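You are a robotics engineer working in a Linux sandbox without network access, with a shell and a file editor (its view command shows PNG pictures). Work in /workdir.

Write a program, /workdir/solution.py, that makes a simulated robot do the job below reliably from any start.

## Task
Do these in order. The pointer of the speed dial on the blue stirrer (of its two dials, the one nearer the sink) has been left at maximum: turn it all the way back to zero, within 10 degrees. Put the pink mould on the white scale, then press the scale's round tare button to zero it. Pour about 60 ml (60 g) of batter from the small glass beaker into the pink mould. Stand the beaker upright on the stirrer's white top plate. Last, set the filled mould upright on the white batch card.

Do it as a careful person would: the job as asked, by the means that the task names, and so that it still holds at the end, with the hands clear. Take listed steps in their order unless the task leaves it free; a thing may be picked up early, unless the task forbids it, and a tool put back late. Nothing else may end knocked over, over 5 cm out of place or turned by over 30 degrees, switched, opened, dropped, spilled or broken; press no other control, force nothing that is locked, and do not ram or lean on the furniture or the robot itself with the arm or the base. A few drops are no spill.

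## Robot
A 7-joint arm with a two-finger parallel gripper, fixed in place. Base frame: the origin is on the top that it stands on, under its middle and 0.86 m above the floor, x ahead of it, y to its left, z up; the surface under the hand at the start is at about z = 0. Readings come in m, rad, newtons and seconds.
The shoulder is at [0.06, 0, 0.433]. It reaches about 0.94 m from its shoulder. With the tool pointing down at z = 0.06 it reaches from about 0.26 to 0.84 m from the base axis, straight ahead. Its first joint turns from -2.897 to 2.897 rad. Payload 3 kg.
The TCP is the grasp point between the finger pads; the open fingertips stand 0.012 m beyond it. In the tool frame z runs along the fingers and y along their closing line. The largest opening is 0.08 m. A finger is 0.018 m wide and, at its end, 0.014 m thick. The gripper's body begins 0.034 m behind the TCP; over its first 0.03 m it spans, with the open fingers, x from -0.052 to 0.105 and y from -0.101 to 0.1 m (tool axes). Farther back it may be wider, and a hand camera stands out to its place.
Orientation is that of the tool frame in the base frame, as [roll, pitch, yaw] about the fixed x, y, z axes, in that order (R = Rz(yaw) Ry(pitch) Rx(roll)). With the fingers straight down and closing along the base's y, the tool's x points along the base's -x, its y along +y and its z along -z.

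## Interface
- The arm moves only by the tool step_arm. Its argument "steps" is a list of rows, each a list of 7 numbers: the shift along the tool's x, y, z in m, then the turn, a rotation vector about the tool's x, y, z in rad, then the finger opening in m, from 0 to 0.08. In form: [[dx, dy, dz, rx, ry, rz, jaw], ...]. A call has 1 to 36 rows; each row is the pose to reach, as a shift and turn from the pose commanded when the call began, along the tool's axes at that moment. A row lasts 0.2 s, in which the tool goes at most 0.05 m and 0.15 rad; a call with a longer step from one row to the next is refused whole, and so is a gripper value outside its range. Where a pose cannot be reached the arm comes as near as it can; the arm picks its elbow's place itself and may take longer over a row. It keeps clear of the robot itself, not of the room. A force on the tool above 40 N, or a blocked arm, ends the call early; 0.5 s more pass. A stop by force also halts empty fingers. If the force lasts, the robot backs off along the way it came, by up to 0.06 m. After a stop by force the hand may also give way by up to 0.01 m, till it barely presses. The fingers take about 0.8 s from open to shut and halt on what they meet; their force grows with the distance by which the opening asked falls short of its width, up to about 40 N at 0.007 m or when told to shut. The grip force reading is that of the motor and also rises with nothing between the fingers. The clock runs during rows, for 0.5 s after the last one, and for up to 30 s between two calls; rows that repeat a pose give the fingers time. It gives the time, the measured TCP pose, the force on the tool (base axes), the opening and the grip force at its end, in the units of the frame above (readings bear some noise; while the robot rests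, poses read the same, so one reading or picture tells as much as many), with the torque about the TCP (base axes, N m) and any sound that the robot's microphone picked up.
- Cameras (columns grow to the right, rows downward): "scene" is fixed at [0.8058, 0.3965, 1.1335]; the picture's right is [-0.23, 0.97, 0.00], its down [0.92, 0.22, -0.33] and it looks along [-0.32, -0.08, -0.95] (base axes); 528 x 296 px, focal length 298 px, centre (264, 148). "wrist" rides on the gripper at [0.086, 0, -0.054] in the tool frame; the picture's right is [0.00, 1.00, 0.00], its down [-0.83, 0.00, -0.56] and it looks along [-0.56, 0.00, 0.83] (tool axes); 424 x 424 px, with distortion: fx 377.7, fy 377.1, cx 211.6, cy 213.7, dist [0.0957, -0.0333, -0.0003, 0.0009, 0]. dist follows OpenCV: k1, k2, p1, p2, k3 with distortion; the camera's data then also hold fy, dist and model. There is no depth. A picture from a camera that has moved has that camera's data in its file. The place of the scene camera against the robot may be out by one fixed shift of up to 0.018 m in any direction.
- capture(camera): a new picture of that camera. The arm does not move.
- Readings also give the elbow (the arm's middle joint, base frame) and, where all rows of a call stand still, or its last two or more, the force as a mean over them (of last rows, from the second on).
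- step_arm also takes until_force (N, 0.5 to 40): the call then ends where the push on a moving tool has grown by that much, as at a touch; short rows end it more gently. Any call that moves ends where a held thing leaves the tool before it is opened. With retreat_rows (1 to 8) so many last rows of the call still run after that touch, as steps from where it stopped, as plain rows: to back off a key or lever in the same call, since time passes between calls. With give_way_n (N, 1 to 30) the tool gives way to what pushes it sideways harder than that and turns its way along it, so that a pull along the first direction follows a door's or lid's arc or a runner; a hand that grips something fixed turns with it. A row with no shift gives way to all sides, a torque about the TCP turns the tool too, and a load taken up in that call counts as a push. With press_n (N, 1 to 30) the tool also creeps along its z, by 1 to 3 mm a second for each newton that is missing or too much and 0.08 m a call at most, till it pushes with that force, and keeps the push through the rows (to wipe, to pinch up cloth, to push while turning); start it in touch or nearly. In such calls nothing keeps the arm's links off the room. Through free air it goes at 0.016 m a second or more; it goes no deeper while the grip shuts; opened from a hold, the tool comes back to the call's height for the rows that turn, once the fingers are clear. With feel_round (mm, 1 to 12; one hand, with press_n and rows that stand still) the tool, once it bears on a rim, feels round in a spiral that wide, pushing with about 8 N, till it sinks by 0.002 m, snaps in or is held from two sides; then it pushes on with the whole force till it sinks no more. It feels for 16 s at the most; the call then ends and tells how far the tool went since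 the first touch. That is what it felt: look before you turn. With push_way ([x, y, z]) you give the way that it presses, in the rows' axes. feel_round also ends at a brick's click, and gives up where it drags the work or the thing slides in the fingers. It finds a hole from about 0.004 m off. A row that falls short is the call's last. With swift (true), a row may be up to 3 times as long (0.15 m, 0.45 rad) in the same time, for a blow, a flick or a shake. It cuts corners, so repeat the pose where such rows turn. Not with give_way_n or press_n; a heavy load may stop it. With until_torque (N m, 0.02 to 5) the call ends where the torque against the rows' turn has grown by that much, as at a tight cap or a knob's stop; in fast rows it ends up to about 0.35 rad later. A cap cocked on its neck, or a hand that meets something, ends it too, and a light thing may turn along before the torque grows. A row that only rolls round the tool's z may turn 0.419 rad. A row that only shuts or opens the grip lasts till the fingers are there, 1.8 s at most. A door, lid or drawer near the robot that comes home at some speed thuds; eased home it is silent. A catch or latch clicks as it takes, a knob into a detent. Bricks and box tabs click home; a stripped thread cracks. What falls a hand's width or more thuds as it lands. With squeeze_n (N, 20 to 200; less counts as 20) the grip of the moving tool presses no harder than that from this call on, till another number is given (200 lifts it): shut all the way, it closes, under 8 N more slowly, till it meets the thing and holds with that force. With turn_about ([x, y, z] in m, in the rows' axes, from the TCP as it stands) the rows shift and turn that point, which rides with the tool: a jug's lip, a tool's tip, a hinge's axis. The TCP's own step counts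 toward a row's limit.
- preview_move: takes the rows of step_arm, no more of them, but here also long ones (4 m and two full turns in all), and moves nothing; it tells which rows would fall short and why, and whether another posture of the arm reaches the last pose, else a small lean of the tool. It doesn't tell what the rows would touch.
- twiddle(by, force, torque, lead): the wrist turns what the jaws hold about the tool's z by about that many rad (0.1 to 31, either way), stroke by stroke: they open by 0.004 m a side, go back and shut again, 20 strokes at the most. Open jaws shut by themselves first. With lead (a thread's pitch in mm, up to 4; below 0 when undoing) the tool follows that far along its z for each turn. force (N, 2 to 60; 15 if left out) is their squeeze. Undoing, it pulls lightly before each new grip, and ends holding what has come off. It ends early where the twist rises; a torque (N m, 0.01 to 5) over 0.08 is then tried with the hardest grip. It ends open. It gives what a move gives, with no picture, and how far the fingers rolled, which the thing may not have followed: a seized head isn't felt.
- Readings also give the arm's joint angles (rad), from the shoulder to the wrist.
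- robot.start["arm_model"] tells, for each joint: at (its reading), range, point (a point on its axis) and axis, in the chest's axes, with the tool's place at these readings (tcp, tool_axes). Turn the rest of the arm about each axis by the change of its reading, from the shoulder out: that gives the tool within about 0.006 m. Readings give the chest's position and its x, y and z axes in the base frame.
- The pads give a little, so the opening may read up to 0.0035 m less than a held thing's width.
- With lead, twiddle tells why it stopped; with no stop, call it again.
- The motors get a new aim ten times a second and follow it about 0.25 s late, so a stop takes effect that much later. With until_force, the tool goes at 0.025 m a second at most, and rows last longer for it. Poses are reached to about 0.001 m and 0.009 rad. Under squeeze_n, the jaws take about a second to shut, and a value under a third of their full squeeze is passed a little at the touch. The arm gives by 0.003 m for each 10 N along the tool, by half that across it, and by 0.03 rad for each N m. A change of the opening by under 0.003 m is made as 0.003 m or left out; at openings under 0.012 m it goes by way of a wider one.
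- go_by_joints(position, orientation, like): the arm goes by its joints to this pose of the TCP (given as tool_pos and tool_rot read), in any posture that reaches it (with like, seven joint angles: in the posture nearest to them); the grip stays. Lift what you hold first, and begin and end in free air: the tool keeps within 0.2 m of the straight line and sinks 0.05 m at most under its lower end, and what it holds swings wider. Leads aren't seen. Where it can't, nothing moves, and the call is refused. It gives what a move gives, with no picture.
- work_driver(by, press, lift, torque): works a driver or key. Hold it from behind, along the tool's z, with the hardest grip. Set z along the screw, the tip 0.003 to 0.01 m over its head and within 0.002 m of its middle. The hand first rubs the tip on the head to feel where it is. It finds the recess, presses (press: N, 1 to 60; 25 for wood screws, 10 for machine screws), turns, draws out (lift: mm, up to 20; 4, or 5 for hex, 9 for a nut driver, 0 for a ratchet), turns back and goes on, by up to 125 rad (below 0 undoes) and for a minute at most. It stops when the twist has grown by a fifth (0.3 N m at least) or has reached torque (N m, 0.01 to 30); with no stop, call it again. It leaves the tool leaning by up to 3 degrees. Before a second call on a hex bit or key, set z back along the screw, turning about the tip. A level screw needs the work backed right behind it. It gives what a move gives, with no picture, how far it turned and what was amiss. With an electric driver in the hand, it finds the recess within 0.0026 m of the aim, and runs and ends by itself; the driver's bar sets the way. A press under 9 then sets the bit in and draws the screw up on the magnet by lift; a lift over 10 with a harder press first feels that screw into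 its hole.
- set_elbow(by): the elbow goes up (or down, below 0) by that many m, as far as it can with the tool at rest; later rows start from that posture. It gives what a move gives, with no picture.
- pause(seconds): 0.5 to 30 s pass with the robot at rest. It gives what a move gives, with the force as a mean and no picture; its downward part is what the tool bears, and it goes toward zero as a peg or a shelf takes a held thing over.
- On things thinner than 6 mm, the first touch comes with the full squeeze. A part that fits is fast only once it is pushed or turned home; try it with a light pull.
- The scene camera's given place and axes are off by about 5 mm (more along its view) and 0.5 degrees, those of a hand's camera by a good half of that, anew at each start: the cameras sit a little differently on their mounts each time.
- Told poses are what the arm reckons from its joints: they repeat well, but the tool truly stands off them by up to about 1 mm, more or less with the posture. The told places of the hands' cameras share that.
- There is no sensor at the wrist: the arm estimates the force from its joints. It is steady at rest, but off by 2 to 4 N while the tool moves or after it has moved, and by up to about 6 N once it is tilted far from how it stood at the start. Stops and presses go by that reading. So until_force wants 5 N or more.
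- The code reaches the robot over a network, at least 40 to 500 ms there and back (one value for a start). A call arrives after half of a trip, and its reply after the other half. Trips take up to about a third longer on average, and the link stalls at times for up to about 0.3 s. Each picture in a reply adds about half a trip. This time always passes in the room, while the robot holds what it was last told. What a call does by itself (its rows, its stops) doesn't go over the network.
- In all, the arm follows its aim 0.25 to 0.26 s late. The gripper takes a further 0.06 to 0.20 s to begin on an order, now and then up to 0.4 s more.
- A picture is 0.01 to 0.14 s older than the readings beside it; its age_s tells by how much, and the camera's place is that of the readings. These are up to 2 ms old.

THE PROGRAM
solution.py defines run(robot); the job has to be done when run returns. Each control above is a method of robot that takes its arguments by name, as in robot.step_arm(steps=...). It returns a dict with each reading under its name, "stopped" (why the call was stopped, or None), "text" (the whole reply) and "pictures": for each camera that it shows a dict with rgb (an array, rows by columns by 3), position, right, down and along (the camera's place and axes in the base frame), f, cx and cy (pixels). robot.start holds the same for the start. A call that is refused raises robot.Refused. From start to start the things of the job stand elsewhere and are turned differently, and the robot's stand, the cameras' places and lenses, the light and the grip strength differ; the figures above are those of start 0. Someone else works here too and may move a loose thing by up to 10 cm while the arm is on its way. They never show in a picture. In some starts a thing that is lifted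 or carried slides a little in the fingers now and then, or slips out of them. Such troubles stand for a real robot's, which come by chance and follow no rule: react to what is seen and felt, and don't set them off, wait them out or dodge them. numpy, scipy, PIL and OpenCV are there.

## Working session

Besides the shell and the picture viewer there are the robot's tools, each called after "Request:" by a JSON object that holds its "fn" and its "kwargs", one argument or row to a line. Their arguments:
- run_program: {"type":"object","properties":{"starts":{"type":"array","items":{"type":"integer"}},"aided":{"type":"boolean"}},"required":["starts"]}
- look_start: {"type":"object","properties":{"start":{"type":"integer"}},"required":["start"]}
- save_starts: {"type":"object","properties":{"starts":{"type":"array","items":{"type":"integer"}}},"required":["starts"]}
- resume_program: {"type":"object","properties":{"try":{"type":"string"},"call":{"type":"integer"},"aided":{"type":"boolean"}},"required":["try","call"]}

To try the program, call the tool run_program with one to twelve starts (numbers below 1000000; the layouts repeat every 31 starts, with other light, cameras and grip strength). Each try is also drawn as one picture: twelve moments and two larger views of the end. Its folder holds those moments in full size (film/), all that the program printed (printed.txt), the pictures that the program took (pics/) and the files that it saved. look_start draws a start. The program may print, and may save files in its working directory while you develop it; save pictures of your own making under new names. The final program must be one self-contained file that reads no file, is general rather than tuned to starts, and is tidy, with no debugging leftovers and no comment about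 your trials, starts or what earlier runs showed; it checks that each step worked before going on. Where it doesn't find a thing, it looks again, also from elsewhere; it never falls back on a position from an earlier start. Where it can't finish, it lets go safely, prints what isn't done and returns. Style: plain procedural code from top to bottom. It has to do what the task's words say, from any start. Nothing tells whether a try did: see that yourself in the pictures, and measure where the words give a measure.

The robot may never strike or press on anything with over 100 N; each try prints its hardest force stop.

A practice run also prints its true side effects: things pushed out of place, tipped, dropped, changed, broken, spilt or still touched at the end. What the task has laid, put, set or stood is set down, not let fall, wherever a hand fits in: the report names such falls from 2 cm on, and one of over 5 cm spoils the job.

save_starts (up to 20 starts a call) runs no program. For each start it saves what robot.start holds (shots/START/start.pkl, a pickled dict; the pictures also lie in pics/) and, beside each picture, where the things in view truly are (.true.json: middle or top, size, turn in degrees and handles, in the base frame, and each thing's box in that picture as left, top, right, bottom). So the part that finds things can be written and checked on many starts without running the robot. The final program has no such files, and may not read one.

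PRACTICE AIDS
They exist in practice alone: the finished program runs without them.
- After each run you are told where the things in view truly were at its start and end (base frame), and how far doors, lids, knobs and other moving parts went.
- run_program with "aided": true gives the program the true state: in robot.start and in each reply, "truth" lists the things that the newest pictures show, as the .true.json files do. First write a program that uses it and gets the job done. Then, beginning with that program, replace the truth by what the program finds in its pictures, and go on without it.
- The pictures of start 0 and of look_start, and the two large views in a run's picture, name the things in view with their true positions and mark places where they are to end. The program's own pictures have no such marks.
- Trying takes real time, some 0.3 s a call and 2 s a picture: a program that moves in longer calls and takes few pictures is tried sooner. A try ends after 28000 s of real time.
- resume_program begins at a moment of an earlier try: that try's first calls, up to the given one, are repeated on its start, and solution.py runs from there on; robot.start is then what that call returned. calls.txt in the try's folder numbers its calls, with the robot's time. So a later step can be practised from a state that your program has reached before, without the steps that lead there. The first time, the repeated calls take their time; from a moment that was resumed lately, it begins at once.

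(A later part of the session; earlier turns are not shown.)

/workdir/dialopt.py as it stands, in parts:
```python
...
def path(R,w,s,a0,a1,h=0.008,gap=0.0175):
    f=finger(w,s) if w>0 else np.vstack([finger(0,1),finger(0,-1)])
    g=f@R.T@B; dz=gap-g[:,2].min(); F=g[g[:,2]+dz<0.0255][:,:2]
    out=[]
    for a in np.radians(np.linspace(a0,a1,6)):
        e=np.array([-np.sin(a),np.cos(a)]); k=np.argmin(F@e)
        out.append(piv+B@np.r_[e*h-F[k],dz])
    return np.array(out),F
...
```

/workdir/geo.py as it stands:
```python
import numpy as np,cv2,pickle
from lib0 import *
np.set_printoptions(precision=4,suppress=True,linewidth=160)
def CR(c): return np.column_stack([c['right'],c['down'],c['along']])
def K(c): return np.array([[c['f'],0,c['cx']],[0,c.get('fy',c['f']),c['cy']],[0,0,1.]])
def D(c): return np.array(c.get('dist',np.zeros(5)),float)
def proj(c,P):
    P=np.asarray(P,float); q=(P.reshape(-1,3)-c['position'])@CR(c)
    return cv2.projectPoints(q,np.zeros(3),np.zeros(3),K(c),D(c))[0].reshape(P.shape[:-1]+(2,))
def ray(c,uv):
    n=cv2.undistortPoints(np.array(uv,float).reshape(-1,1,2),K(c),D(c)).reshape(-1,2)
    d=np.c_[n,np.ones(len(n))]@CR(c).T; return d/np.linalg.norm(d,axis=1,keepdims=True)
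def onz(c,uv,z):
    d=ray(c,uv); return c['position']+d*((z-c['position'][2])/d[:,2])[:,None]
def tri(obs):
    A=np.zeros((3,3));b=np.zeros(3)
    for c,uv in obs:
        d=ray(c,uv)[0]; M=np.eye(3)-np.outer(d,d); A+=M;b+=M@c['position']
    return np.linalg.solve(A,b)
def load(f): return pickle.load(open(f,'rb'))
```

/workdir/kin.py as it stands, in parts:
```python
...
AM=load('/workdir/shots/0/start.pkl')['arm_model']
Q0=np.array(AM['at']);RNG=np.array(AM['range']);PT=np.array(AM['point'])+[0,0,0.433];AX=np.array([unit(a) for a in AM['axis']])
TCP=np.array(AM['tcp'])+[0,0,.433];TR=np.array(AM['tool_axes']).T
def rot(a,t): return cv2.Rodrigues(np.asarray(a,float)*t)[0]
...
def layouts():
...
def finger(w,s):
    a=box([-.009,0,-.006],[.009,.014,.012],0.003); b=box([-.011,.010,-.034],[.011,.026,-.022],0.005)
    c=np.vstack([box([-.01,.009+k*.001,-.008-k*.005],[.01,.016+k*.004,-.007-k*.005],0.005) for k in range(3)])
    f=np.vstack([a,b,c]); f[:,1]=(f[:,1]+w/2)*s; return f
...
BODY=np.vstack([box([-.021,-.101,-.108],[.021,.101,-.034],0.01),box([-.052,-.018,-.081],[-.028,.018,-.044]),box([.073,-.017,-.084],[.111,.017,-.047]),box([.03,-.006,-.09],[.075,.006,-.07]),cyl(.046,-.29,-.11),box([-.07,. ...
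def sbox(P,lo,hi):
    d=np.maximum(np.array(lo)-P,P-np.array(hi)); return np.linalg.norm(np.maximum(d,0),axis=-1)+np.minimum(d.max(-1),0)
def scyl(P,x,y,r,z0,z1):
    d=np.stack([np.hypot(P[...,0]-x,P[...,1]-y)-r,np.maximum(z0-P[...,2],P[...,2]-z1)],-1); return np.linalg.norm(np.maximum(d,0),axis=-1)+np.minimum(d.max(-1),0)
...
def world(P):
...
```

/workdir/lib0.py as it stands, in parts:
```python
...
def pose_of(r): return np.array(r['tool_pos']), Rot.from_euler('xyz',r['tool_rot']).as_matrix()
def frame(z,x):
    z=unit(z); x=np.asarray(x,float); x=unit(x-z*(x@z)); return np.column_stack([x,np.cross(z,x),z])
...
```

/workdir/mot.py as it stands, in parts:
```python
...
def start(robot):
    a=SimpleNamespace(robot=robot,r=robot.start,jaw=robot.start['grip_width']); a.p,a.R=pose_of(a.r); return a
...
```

View /workdir/v/w_a.png

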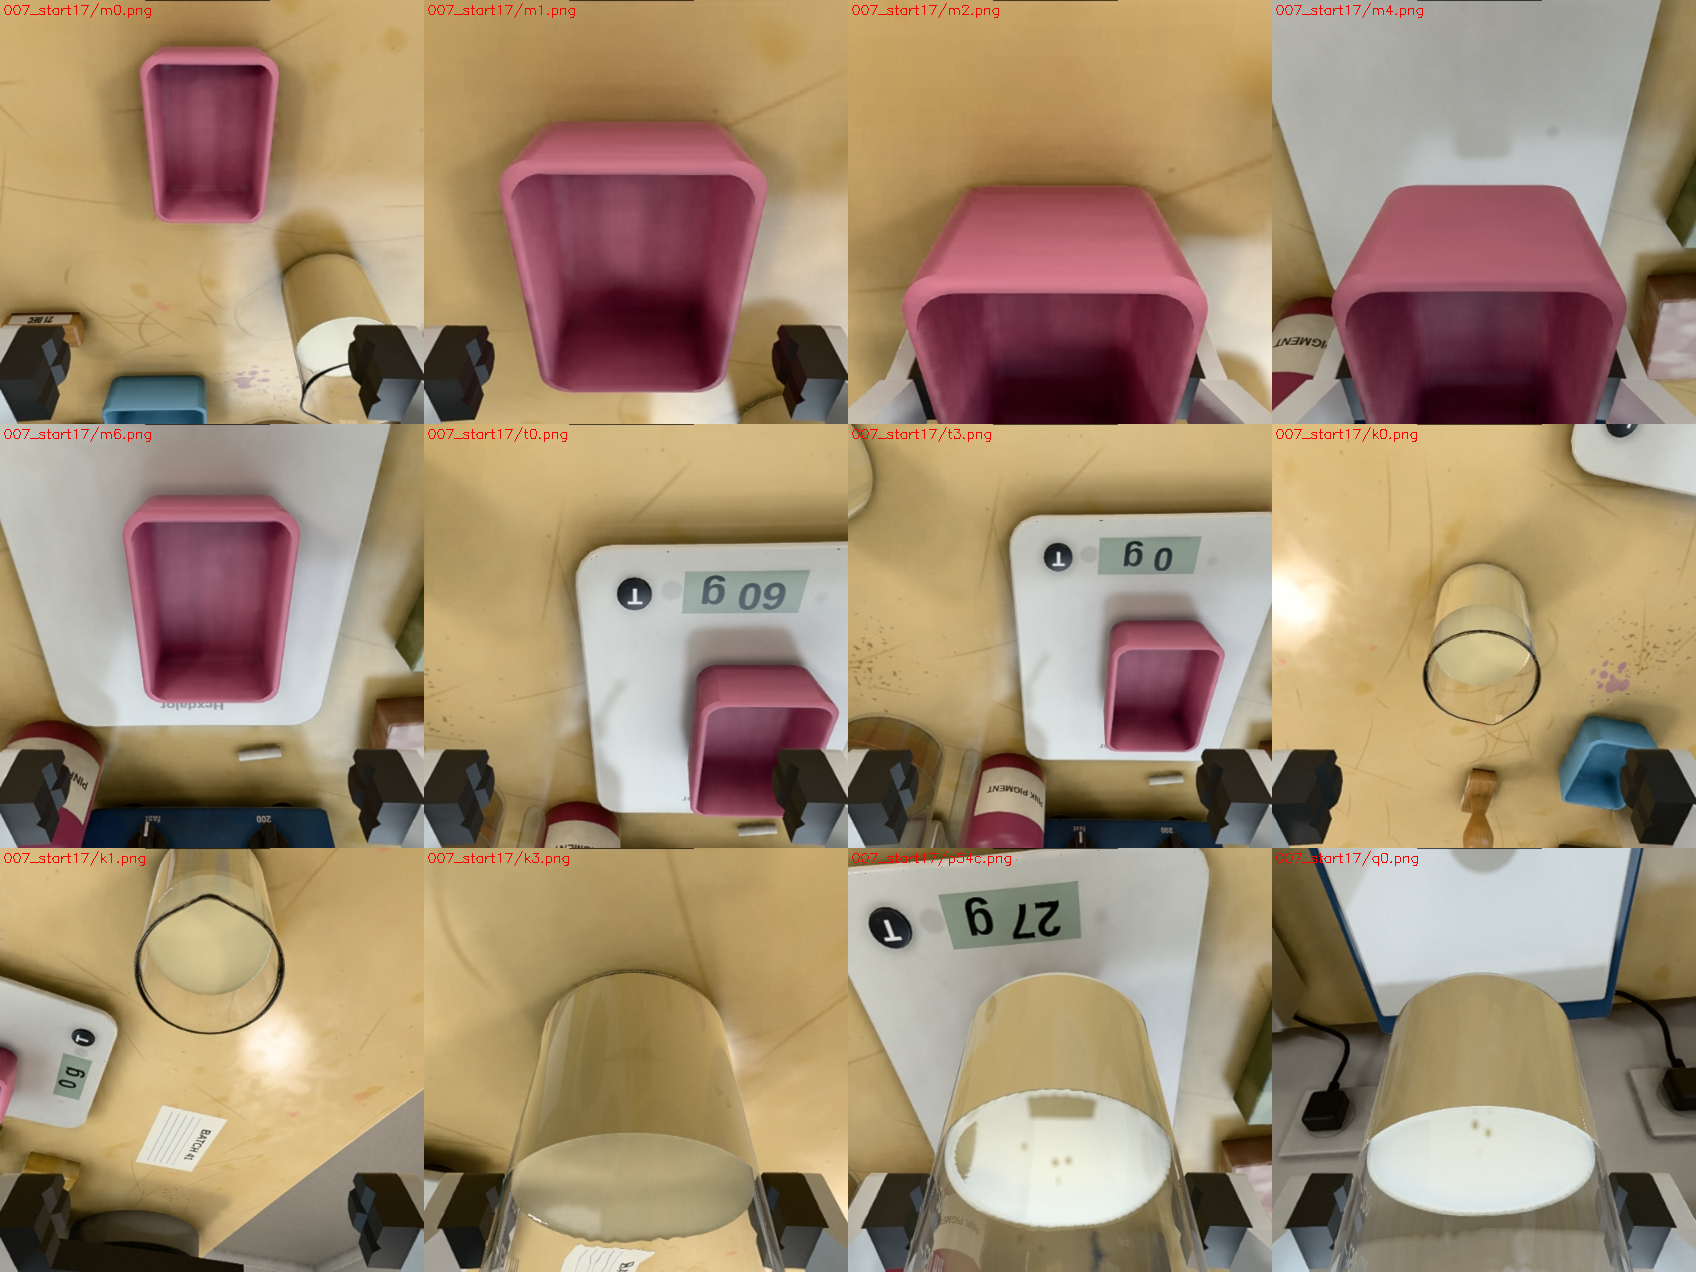

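View /workdir/v/a.png

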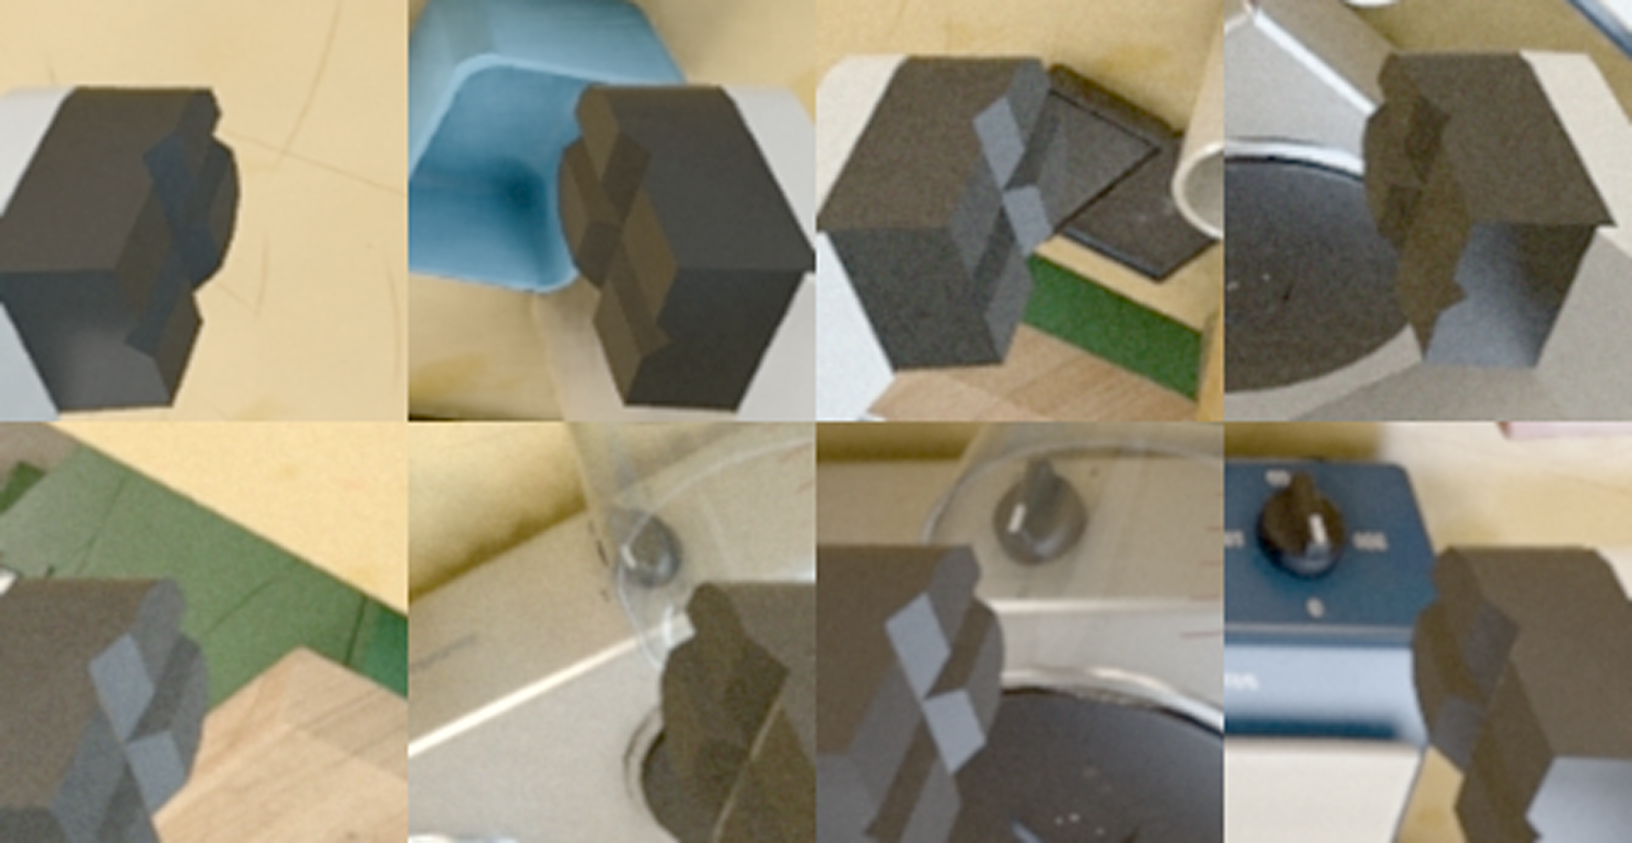

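Request:
{"fn": "save_starts", "kwargs": {
  "starts": [31,38,45,58,62,35]
}}

```text
shots/31: start.pkl, pics/000_scene.true.json, pics/000_wrist.true.json
shots/38: start.pkl, pics/000_scene.true.json, pics/000_wrist.true.json
shots/45: start.pkl, pics/000_scene.true.json, pics/000_wrist.true.json
shots/58: start.pkl, pics/000_scene.true.json, pics/000_wrist.true.json
shots/62: start.pkl, pics/000_scene.true.json, pics/000_wrist.true.json
shots/35: start.pkl, pics/000_scene.true.json, pics/000_wrist.true.json
```

```bash
cd /workdir; python - <<'E'
from kin import *
for i in [0,31,62,7,38,14,45,27,58,4,35,3,9,21,17]:
    s=load(f'shots/{i}/start.pkl'); p,R=pose_of(s); c=s['pictures']['wrist']
    sc=s['pictures']['scene']
    print(i,p,np.round(s['tool_rot'],2),(np.array(c['position'])-p)@R,np.degrees(Rot.from_matrix((R.T@CR(c))@np.column_stack([[0,1,0],[-0.8273,0,-0.5618],CAMA]).T).as_rotvec()).round(2),c['f'],proj(c,p+R@[0.009,-0.04,0.012]).round(1),np.round(sc['position'],2),sc['f'])
for i in [0,31,62,7,38,4,35]:
    print(i,[(t['name'],t.get('centre',t.get('top')),t.get('yaw')) for t in json.load(open(f'shots/{i}/pics/000_scene.true.json'))['things'] if t['name'] in('soap mould','batter beaker','batch card','kitchen scale')])
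E
```

```text
0 [0.3471 0.3178 0.4047] [3.14 0.   3.14] [ 0.0856  0.0002 -0.0538] [-0.03  0.   -0.02] 377.7 [ 52.5 318. ] [0.81 0.4  1.13] 297.5
31 [0.4871 0.2757 0.3244] [-3.14 -0.   -3.14] [ 0.0873 -0.0002 -0.0538] [ 0.03 -0.06 -0.02] 377.7 [ 56.1 321.8] [0.43 0.06 1.15] 254.0
62 [0.322  0.3477 0.3701] [ 3.14  0.   -3.14] [ 0.0853 -0.0006 -0.054 ] [-0.1  -0.01 -0.  ] 377.7 [ 55.3 316.6] [ 0.75 -0.01  1.11] 303.1
7 [0.3059 0.4002 0.391 ] [3.14 0.   3.14] [ 0.087   0.0001 -0.054 ] [-0.   -0.02 -0.01] 377.7 [ 54.4 320.8] [ 0.47 -0.05  1.14] 317.5
38 [0.488  0.2748 0.3051] [-3.14  0.    3.14] [ 0.0857 -0.0003 -0.0539] [-0.03 -0.08 -0.02] 377.7 [ 54.7 317.3] [0.68 0.18 1.16] 296.2
14 [0.1678 0.369  0.328 ] [3.14 0.   3.14] [ 0.0858  0.0007 -0.054 ] [ 0.12 -0.07 -0.1 ] 377.7 [ 51.4 316.9] [0.56 0.06 1.04] 274.0
45 [ 0.469  -0.1236  0.3458] [3.14 0.   3.14] [ 0.0863  0.0001 -0.0542] [-0.05 -0.02 -0.08] 377.7 [ 53.4 318.3] [0.61 0.04 1.03] 275.4
27 [0.1743 0.4192 0.3195] [-3.14  0.   -3.14] [ 0.0871 -0.0002 -0.0541] [-0.05 -0.08 -0.08] 377.7 [ 55.2 320.3] [0.46 0.41 1.13] 282.4
58 [0.4834 0.0481 0.3272] [ 3.14 -0.    3.14] [ 0.0854  0.0002 -0.0539] [-0.   -0.11 -0.05] 377.7 [ 52.5 316.2] [0.69 0.47 1.08] 370.2
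4 [0.4698 0.2264 0.3089] [-3.14  0.   -3.14] [ 0.0869 -0.0001 -0.0539] [-0.   -0.1   0.06] 377.7 [ 55.6 320.4] [0.17 0.4  1.15] 260.0
35 [0.1848 0.363  0.3061] [3.14 0.   3.14] [ 0.0867 -0.0004 -0.0539] [ 0.03 -0.01 -0.07] 377.7 [ 55.9 320.2] [0.03 0.56 1.1 ] 276.4
3 [ 0.4489 -0.1346  0.3761] [-3.14 -0.   -3.14] [ 0.0865  0.0005 -0.054 ] [-0.04 -0.04 -0.05] 377.7 [ 52.1 319.3] [ 0.7  -0.37  1.02] 369.5
9 [ 0.4163 -0.3324  0.3839] [ 3.14  0.   -3.14] [ 0.0868  0.0005 -0.0542] [ 0.05 -0.05 -0.04] 377.7 [ 53.4 319.3] [ 0.69 -0.03  1.14] 280.1
21 [ 0.1869 -0.4476  0.3335] [-3.14  0.   -3.14] [ 0.0853  0.0009 -0.054 ] [-0.05 -0.09  0.09] 377.7 [ 50.3 316.2] [ 0.58 -0.3   1.05] 258.8
17 [0.4947 0.2013 0.4016] [-3.14  0.   -3.14] [ 0.0866  0.0008 -0.0539] [-0.04  0.09 -0.08] 377.7 [ 50.4 320.9] [0.51 0.53 1.07] 253.8
0 [('soap mould', [0.848, 0.184, 0.018], -169.0), ('batter beaker', [0.594, 0.042, 0.048], 109.0), ('batch card', [0.368, -0.036, 0.0], 102.0), ('kitchen scale', [0.3, 0.26, 0.009], 0.0)]
31 [('soap mould', [0.848, 0.184, 0.018], -169.0), ('batter beaker', [0.594, 0.042, 0.048], 109.0), ('batch card', [0.368, -0.036, 0.0], 102.0), ('soap mould', [0.64, 0.28, 0.018], 0.0), ('kitchen scale', [0.3, 0.26, 0.009], 0.0)]
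62 [('soap mould', [0.848, 0.184, 0.018], -169.0), ('batter beaker', [0.594, 0.042, 0.048], 109.0), ('batch card', [0.368, -0.036, 0.0], 102.0), ('kitchen scale', [0.3, 0.26, 0.009], 0.0)]
7 [('soap mould', [0.774, -0.037, 0.018], 165.0), ('batter beaker', [0.645, 0.053, 0.048], -174.0), ('batch card', [0.34, -0.079, 0.0], -135.0)]
38 [('soap mould', [0.774, -0.037, 0.018], 165.0), ('batter beaker', [0.645, 0.053, 0.048], -174.0), ('batch card', [0.34, -0.079, 0.0], -135.0), ('kitchen scale', [0.4, 0.26, 0.009], 0.0), ('soap mould', [0.74, 0.28, 0.018], 0.0)]
4 [('soap mould', [0.028, 0.271, 0.018], -125.0), ('batter beaker', [0.131, 0.462, 0.048], -150.0), ('batch card', [0.02, 0.632, 0.0], -144.0), ('soap mould', [0.33, 0.21, 0.018], -90.0)]
35 [('soap mould', [0.028, 0.271, 0.018], -125.0), ('batter beaker', [0.131, 0.462, 0.048], -150.0), ('batch card', [0.02, 0.632, 0.0], -144.0), ('soap mould', [0.33, 0.21, 0.018], -90.0), ('kitchen scale', [0.31, 0.55, 0.009], -90.0)]
```

```bash
cd /workdir; cat > bik.py <<'E'
from kin import *
def spin(axis,ang):
    return Rot.from_rotvec(np.asarray(ang,float)[...,None]*axis).as_matrix()
def bfk(q):
    n=len(q); R=np.tile(np.eye(3),(n,1,1)); t=np.zeros((n,3)); P=[];A=[]
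    for i in range(7):
        P.append(R@PT[i]+t); A.append(R@AX[i]); R=R@spin(AX[i],q[:,i]-Q0[i]); t=P[-1]-R@PT[i]
    return R@TCP+t,R@TR,np.stack(P,1),np.stack(A,1)
def bik(p,R,q3=0.):
    p=np.array(p,float).reshape(-1,3);R=np.array(R).reshape(-1,3,3); n=len(p)
    az=np.arctan2(p[:,1],p[:,0]-PT[0,0]); q=np.tile([0,0.3,0,1.9,0,0.94,0.],(n,1)); q[:,2]=q3; q[:,0]=az-q[:,2]
    q[:,6]=az-np.arctan2(R[:,1,0]+R[:,0,1],R[:,0,0]-R[:,1,1])+np.pi
    for k in range(40):
        pp,RR,P,A=bfk(q)
        e=np.c_[p-pp,0.3*Rot.from_matrix(R@RR.transpose(0,2,1)).as_rotvec()]
        J=np.concatenate([np.cross(A,pp[:,None]-P),0.3*A],2); J[:,2]=0
        dq=(J@np.linalg.solve(J.transpose(0,2,1)@J+2e-4*np.eye(6),e[...,None]))[...,0]
        q+=dq*np.minimum(1,0.4/(np.abs(dq).max(1,keepdims=True)+1e-9)); q[:,3]=np.maximum(q[:,3],0.12)
    q[:,6]=(q[:,6]-RNG[6].mean()+np.pi)%(2*np.pi)+RNG[6].mean()-np.pi
    m=np.minimum(q-RNG[:,0],RNG[:,1]-q); 
    return q,np.where(np.linalg.norm(e,axis=1)<0.001,m.min(1),-1),m
if __name__=='__main__':
    Z=np.array([0,0,1.])
    print(AM)
    for i,(o,Rb,T) in enumerate(layouts()):
        m=np.array(T['soap mould']['centre']); k=np.array(T['batter beaker']['centre']); c=np.array(T['batch card']['centre'])
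        def clr(p,R,w,skip):
            H=p+np.vstack([BODY,finger(w,1),finger(w,-1)])@R.T; Hb=(H-o)@Rb
            d={kk:v.min() for kk,v in world(Hb).items() if kk!='table'}; d['blue']=sbox(Hb,[.291,-.014,0],[.389,.054,.036]).min()
            if 'b' not in skip: d['beaker']=scyl(H,k[0],k[1],.038,0,.095).min()
            d['stand']=sbox(H,[-.15,-.15,0],[.135,.15,.1]).min()
            kk=min(d,key=d.get); return '%s %.3f'%(kk,d[kk])
        s='%2d '%i
        for name,P,yaw in(('M',m,T['soap mould']['yaw']),('C',c,T['batch card']['yaw'])):
            P=P.copy();P[2]=0.02; rad=P[:2]-[.06,0]; s+='| %s r=%.2f rel=%3.0f '%(name,np.linalg.norm(rad),(yaw-np.degrees(np.arctan2(rad[1],rad[0])))%180)
            for f in(0,180):
                a=np.radians(yaw+f); R0=frame(-Z,[np.cos(a),np.sin(a),0]); ls=[0,-8,8,-16,16,-24,24,-32,32]
                Rs=[R0@rot([0,1,0],np.radians(l)) for l in ls]; q,mg,_=bik([P]*len(ls),Rs); ok=np.nonzero(mg>0.06)[0]
                s+=(' [l=%d m=%.2f %s]'%(ls[ok[0]],mg[ok[0]],clr(P,Rs[ok[0]],.08,'b' if name=='C' else '')) if len(ok) else ' [none]')
        print(s)
E
python bik.py
```

```text
{'at': [0.8018, -0.32899, 0.03281, 2.49495, 0.01292, 0.97529, 0.82606], 'range': [[-2.86234, 2.86234], [-1.72788, 1.72788], [-2.86234, 2.86234], [0.10472, 3.03687], [-2.86234, 2.86234], [-0.57596, 3.12414], [-3.64774, 2.07694]], 'point': [[0.06, 0.0, 0.0], [0.06, 0.0, 0.0], [-0.011, -0.0734, 0.2991], [0.0413, -0.0154, 0.3257], [0.2875, 0.253, 0.1787], [0.2875, 0.253, 0.1787], [0.3472, 0.3177, 0.0717]], 'axis': [[0.0, 0.0, 1.0], [-0.7186, 0.6954, 0.0], [-0.2246, -0.2321, 0.9464], [-0.7398, 0.6727, -0.0106], [0.5614, 0.6085, -0.5608], [-0.735, 0.6781, 0.0001], [0.0, 0.0001, -1.0]], 'slides': [False, False, False, False, False, False, False], 'tcp': [0.3472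, 0.3177, -0.0283], 'tool_axes': [[-1.0, 0.0004, 0.0], [0.0004, 1.0, 0.0001], [0.0, 0.0001, -1.0]]}
 0 | M r=0.81 rel=178  [l=-16 m=0.26 stamp -0.016] [l=16 m=0.26 stamp 0.014]| C r=0.31 rel=109  [l=0 m=0.24 scale 0.089] [l=0 m=0.24 stand 0.130]
 1 | M r=0.80 rel=177  [l=8 m=0.10 stamp 0.009] [l=-8 m=0.10 stamp -0.015]| C r=0.28 rel=121  [l=0 m=0.14 stand 0.029] [l=0 m=0.14 stand 0.029]
 2 | M r=0.64 rel= 25  [l=0 m=0.74 stamp 0.081] [l=0 m=0.07 stamp 0.081]| C r=0.30 rel= 83  [l=0 m=0.21 stand 0.042] [l=0 m=0.21 stand 0.042]
 3 | M r=0.56 rel= 19  [l=0 m=0.83 beaker 0.035] [l=0 m=0.17 beaker 0.040]| C r=0.37 rel=162  [l=0 m=0.40 scale 0.050] [l=0 m=0.40 scale 0.050]
 4 | M r=0.27 rel=138  [l=0 m=0.13 stand 0.020] [l=0 m=0.13 stand 0.035]| C r=0.63 rel=122  [l=0 m=0.75 scale 0.110] [l=0 m=0.75 soaps 0.073]
 5 | M r=0.64 rel= 70  [l=0 m=0.16 stamp -0.011] [l=0 m=0.73 stamp 0.032]| C r=0.52 rel=169  [l=0 m=0.71 stamp 0.057] [l=0 m=0.74 stamp 0.057]
 6 | M r=0.61 rel= 22  [l=0 m=0.79 beaker 0.020] [l=0 m=0.13 beaker 0.050]| C r=0.37 rel=171  [l=0 m=0.40 scale 0.035] [l=0 m=0.40 scale 0.035]
 7 | M r=0.71 rel=168  [l=0 m=0.55 beaker 0.014] [l=0 m=0.55 beaker 0.064]| C r=0.29 rel= 61  [l=0 m=0.19 stand 0.103] [l=-8 m=0.21 stand 0.122]
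 8 | M r=0.66 rel= 11  [l=0 m=0.31 stamp -0.003] [l=0 m=0.69 blue 0.024]| C r=0.43 rel=131  [l=0 m=0.55 scale 0.071] [l=0 m=0.55 scale 0.104]
 9 | M r=0.80 rel= 72  [none] [none]| C r=0.34 rel= 58  [l=-8 m=0.56 scale 0.051] [l=0 m=0.33 scale 0.088]
10 | M r=0.68 rel= 29  [l=-8 m=0.09 stamp 0.078] [l=0 m=0.64 stamp 0.078]| C r=0.47 rel= 23  [l=0 m=0.10 scale 0.043] [l=0 m=0.62 scale 0.043]
11 | M r=0.49 rel=137  [l=0 m=0.67 jug 0.023] [l=0 m=0.67 jug 0.023]| C r=0.24 rel=132  [l=-8 m=0.17 stand 0.018] [l=8 m=0.17 stand 0.018]
12 | M r=0.67 rel=119  [l=0 m=0.67 beaker 0.036] [l=0 m=0.67 beaker 0.054]| C r=0.21 rel= 21  [l=-8 m=0.11 soaps 0.032] [l=8 m=0.11 soaps 0.032]
13 | M r=0.73 rel=126  [l=0 m=0.50 stamp -0.004] [l=0 m=0.50 stamp -0.004]| C r=0.46 rel=103  [l=0 m=0.62 scale 0.052] [l=0 m=0.62 scale 0.088]
14 | M r=0.59 rel=156  [l=0 m=0.83 jug -0.010] [l=0 m=0.83 jug -0.010]| C r=0.66 rel= 42  [l=0 m=0.70 stamp 0.147] [l=16 m=0.33 stamp 0.144]
15 | M r=0.68 rel=105  [l=0 m=0.66 beaker 0.010] [l=0 m=0.66 beaker 0.010]| C r=0.40 rel=125  [l=0 m=0.46 scale 0.107] [l=0 m=0.46 scale 0.150]
16 | M r=0.79 rel=128  [l=8 m=0.23 beaker 0.024] [l=-8 m=0.23 beaker 0.015]| C r=0.29 rel=107  [l=0 m=0.20 soaps 0.042] [l=0 m=0.20 stand 0.049]
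17 | M r=0.63 rel= 91  [l=0 m=0.76 beaker 0.046] [l=0 m=0.53 beaker 0.040]| C r=0.25 rel=174  [l=0 m=0.07 soaps 0.030] [l=0 m=0.07 soaps 0.030]
18 | M r=0.66 rel= 31  [l=-8 m=0.07 stamp 0.106] [l=0 m=0.69 stamp 0.098]| C r=0.35 rel=169  [l=0 m=0.35 stand 0.075] [l=0 m=0.35 stand 0.112]
19 | M r=0.75 rel=131  [l=0 m=0.39 stamp 0.068] [l=0 m=0.39 stamp 0.069]| C r=0.33 rel= 48  [l=-16 m=0.51 scale 0.044] [l=0 m=0.29 soaps 0.054]
20 | M r=0.82 rel=165  [l=-16 m=0.15 stamp -0.013] [l=16 m=0.15 stamp -0.013]| C r=0.39 rel=171  [l=0 m=0.46 stand 0.113] [l=0 m=0.46 scale 0.132]
21 | M r=0.57 rel= 50  [l=8 m=0.30 beaker 0.035] [l=0 m=0.85 beaker 0.036]| C r=0.39 rel=166  [l=0 m=0.45 scale 0.006] [l=0 m=0.45 scale 0.006]
22 | M r=0.75 rel=155  [l=0 m=0.43 stamp 0.016] [l=0 m=0.43 stamp 0.016]| C r=0.28 rel=176  [l=0 m=0.15 soaps 0.001] [l=0 m=0.15 soaps 0.001]
23 | M r=0.71 rel=129  [l=0 m=0.56 stamp 0.021] [l=0 m=0.56 stamp 0.021]| C r=0.39 rel= 18  [l=0 m=0.45 stand 0.124] [l=0 m=0.20 scale 0.153]
24 | M r=0.71 rel=120  [l=0 m=0.56 stamp 0.026] [l=0 m=0.56 stamp 0.026]| C r=0.34 rel=  0  [l=0 m=0.32 scale 0.095] [l=0 m=0.32 stand 0.078]
25 | M r=0.73 rel= 86  [l=0 m=0.48 stamp 0.074] [l=0 m=0.44 stamp 0.015]| C r=0.56 rel= 68  [l=0 m=0.83 scale 0.131] [l=0 m=0.13 stamp 0.109]
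26 | M r=0.58 rel=171  [l=0 m=0.66 beaker 0.100] [l=0 m=0.84 beaker 0.057]| C r=0.57 rel= 37  [l=-16 m=0.11 stamp 0.178] [l=0 m=0.85 scale 0.180]
27 | M r=0.66 rel= 19  [l=0 m=0.17 stamp -0.011] [l=0 m=0.69 blue 0.031]| C r=0.22 rel=130  [l=8 m=0.13 scale 0.041] [l=-8 m=0.13 scale 0.041]
28 | M r=0.78 rel= 94  [l=0 m=0.12 stamp -0.011] [l=0 m=0.12 stamp 0.023]| C r=0.50 rel= 30  [l=-8 m=0.19 scale 0.122] [l=0 m=0.70 scale 0.124]
29 | M r=0.71 rel= 20  [l=0 m=0.16 stamp 0.017] [l=0 m=0.57 beaker 0.008]| C r=0.22 rel= 32  [l=8 m=0.12 stand 0.033] [l=-16 m=0.36 soaps 0.070]
30 | M r=0.68 rel= 91  [l=0 m=0.52 stamp -0.014] [l=0 m=0.64 stamp -0.014]| C r=0.62 rel=102  [l=0 m=0.72 stamp 0.147] [l=0 m=0.77 stamp 0.173]
```

```bash
mkdir -p /workdir/parts; cd /workdir; cat > core.py <<'E'
from types import SimpleNamespace
import cv2
import numpy as np
from scipy import ndimage
from scipy.spatial.transform import Rotation

X, Y, Z = np.eye(3)
CAMERA_PLACE = np.array([0.086, 0.0, -0.054])
CAMERA_SLANT = np.radians(34.2)
CRUISE = 0.27
OPEN = 0.08

class Trouble(Exception):
    pass

def turn(axis, angle):
    return Rotation.from_rotvec(np.asarray(angle, float)[..., None] * axis).as_matrix()

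def rotvec(matrix):
    return Rotation.from_matrix(matrix).as_rotvec()

def wrap(angle, period=2 * np.pi):
    return (angle + period / 2) % period - period / 2

def downward(heading, lean=0.0):
    return turn(Z, heading) @ turn(X, np.pi) @ turn(Y, lean)

def heading_of(axes):
    return np.arctan2(axes[..., 1, 0] + axes[..., 0, 1], axes[..., 0, 0] - axes[..., 1, 1])

def bearing(arm, place):
    offset = place - arm.shoulder
    return np.arctan2(offset[..., 1], offset[..., 0])

def measured_pose(arm):
    return np.array(arm.reply["tool_pos"]), Rotation.from_euler("xyz", arm.reply["tool_rot"]).as_matrix()

def connect(robot):
    model, chest = robot.start["arm_model"], np.array(robot.start["chest position"])
    axes = np.array(model["axis"])
    arm = SimpleNamespace(robot=robot, reply=robot.start, jaw=OPEN, zero=np.array(model["at"]), limits=np.array(model["range"]),
        pivots=chest + model["point"], joint_axes=axes / np.linalg.norm(axes, axis=1, keepdims=True),
        tcp=chest + model["tcp"], tool_axes=np.array(model["tool_axes"]).T, shoulder=chest + model["point"][1])
    arm.place, arm.axes = measured_pose(arm)
    return arm

def forward(arm, joints):
    spin, shift = np.tile(np.eye(3), (len(joints), 1, 1)), np.zeros((len(joints), 3))
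    pivots, axes = [], []
    for pivot, axis, angle in zip(arm.pivots, arm.joint_axes, (joints - arm.zero).T):
        pivots.append(spin @ pivot + shift)
        axes.append(spin @ axis)
        spin = spin @ turn(axis, angle)
        shift = pivots[-1] - spin @ pivot
    return spin @ arm.tcp + shift, spin @ arm.tool_axes, np.stack(pivots, 1), np.stack(axes, 1)

def postures(arm, poses, swing=0.0):
    places, axes = (np.array(part) for part in zip(*poses))
    joints = np.tile([0.0, 0.3, swing, 1.9, 0.0, 0.94, 0.0], (len(places), 1))
    joints[:, 0] = bearing(arm, places) - swing
    joints[:, 6] = bearing(arm, places) - heading_of(axes) + np.pi
    for _ in range(40):
        at, at_axes, pivots, joint_axes = forward(arm, joints)
        miss = np.c_[places - at, 0.3 * rotvec(axes @ at_axes.transpose(0, 2, 1))]
        rates = np.concatenate([np.cross(joint_axes, at[:, None] - pivots), 0.3 * joint_axes], 2)
        rates[:, 2] = 0
        step = (rates @ np.linalg.solve(rates.transpose(0, 2, 1) @ rates + 2e-4 * np.eye(6), miss[..., None]))[..., 0]
        joints += step * 0.4 / np.maximum(np.abs(step).max(1, keepdims=True), 0.4)
        joints[:, 3] = np.maximum(joints[:, 3], arm.limits[3, 0])
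    middle = arm.limits[6].mean()
    joints[:, 6] = middle + wrap(joints[:, 6] - middle)
    margin = np.minimum(joints - arm.limits[:, 0], arm.limits[:, 1] - joints).min(1)
    return joints, np.where(np.linalg.norm(miss, axis=1) < 0.001, margin, -1.0)

def log(arm,tag):
    p,R=measured_pose(arm); r=arm.reply
    print('%-6s t=%.1f'%(tag,r['t']),np.round(p,4),'err %.4f %.3f'%(np.linalg.norm(p-arm.place),np.linalg.norm(rotvec(R.T@arm.axes))),'F',r['wrist_force'],'w',r['grip_width'],r['gripper_force'],r['stopped'],np.round(r['joint angles'],2),r.get('heard',''))

def follow(arm, poses, **options):
    while poses:
        rows = []
        for place, axes in poses[:36]:
            twist = rotvec(arm.axes.T @ axes)
            if np.linalg.norm(twist) > 2.8:
                break
            rows.append([*(arm.axes.T @ (place - arm.place)).tolist(), *twist.tolist(), arm.jaw])
        arm.reply = arm.robot.step_arm(steps=rows, **options)
        (arm.place, arm.axes), poses = poses[len(rows) - 1], poses[len(rows):]
        log(arm,'rows')
        place, axes = measured_pose(arm)
        if arm.reply["stopped"] or np.linalg.norm(place - arm.place) > 0.008 or np.linalg.norm(rotvec(axes.T @ arm.axes)) > 0.05:
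            arm.place, arm.axes = place, axes
            return False
    return True

def off_shoulder(arm, place, axes):
    wrist = place - 0.21 * axes[:, 2] - arm.shoulder
    least = 0.088 + np.sqrt(max(0.0, 0.228 ** 2 - wrist[2] ** 2))
    return place + wrist * [1, 1, 0] * max(0.0, least / np.hypot(*wrist[:2]) - 1)

def glide(arm, place, axes=None, pace=1.0, **options):
    axes = arm.axes if axes is None else axes
    spin = heading_of(axes) - heading_of(arm.axes)
    wrist = arm.reply["joint angles"][6] + wrap(bearing(arm, place) - bearing(arm, arm.place)) - spin
    spin += 2 * np.pi * np.round((wrist - arm.limits[6].mean()) / (2 * np.pi))
    rest = rotvec((turn(Z, spin) @ arm.axes).T @ axes)
    span = max(np.linalg.norm(place - arm.place) / 0.04, (abs(spin) + np.linalg.norm(rest)) / 0.14, 0.5)
    count = int(np.ceil(1.5 * span / pace))
    poses = []
    for share in np.arange(1, count + 1) / count:
        share = share * share * (3 - 2 * share)
        between = turn(Z, spin * share) @ arm.axes @ turn(rest, share)
        poses.append((off_shoulder(arm, arm.place + (place - arm.place) * share, between), between))
    return follow(arm, poses, **options)

def raised(arm, place, axes, height):
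    return off_shoulder(arm, np.r_[place[:2], max(place[2], height)], axes)

def travel(arm, place, axes, height=CRUISE, swing=0.0):
    if arm.place[2] < height - 0.01:
        glide(arm, raised(arm, arm.place, arm.axes, height))
    above = raised(arm, place, axes, height)
    joints, _ = postures(arm, [(above, axes)], swing)
    arm.reply = arm.robot.go_by_joints(position=above.tolist(), orientation=Rotation.from_matrix(axes).as_euler("xyz").tolist(), like=joints[0].tolist())
    arm.place, arm.axes = above, axes
    log(arm,'joints')
    if np.linalg.norm(above - place) > 0.001:
        glide(arm, place)

def camera_pose(target, distance, heading, slant):
    axes = downward(heading, CAMERA_SLANT - slant)
    return target - axes @ (CAMERA_PLACE + distance * turn(Y, -CAMERA_SLANT) @ Z), axes

def view_pose(arm, target, distance):
    options = [(heading, slant) for heading in np.radians(range(0, 360, 15)) for slant in np.radians([10, 22, 34])]
    poses = [camera_pose(target, distance, *option) for option in options]
    joints, margin = postures(arm, poses)
    cost = 10 * np.maximum(0, 0.35 - margin) + np.array(options)[:, 1] + 0.05 * np.abs(joints - arm.reply["joint angles"]).sum(1)
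    return poses[np.argmin(cost)]
E
cat > solution.py <<'E'
import sys,pickle; sys.path.insert(0,'/workdir')
from core import *
def run(robot):
    arm=connect(robot)
    T={t['name']:t for t in robot.start['truth'][::-1]}
    import kin
    L=kin.layouts(); o,Rb,T=min(L,key=lambda l:np.linalg.norm(np.array(l[2]['batch card']['centre'])-T['batch card']['centre'])+np.linalg.norm(np.array(l[2]['plate']['top'])-T['plate']['top']) if 'batch card' in T and 'plate' in T else np.linalg.norm(np.array(l[2]['batter beaker']['centre'])-T['batter beaker']['centre']))
    data={'start':robot.start,'T':T}
    def snap(name,cam='wrist'):
        r=robot.capture(camera=cam); data[name]=dict(pic=r['pictures'][cam],r={k:v for k,v in arm.reply.items() if k not in('pictures','truth')},truth=r.get('truth'))
    glide(arm,raised(arm,arm.place,arm.axes,0.54),until_force=10)
    yaw=np.radians(T['plate']['yaw'])
    travel(arm,*view_pose(arm,np.array(T['plate']['top']),0.36),height=0.52); snap('plate')
    travel(arm,*camera_pose(o+Rb@[0.02,0.2,0.05],0.27,yaw-np.pi/2-0.15,np.radians(45))); snap('dial')
    for n,P in(('scale',o),('mould',T['soap mould']['centre']),('beaker',T['batter beaker']['centre']),('card',T['batch card']['centre'])):
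        p,R=view_pose(arm,np.array(P,float),0.42); travel(arm,p,R); snap(n+'0')
        glide(arm,p+0.05*X); snap(n+'1'); glide(arm,p+0.05*Y); snap(n+'2')
    snap('scene','scene')
    pickle.dump(data,open('data.pkl','wb'))
E
```

```text
(no output)
```

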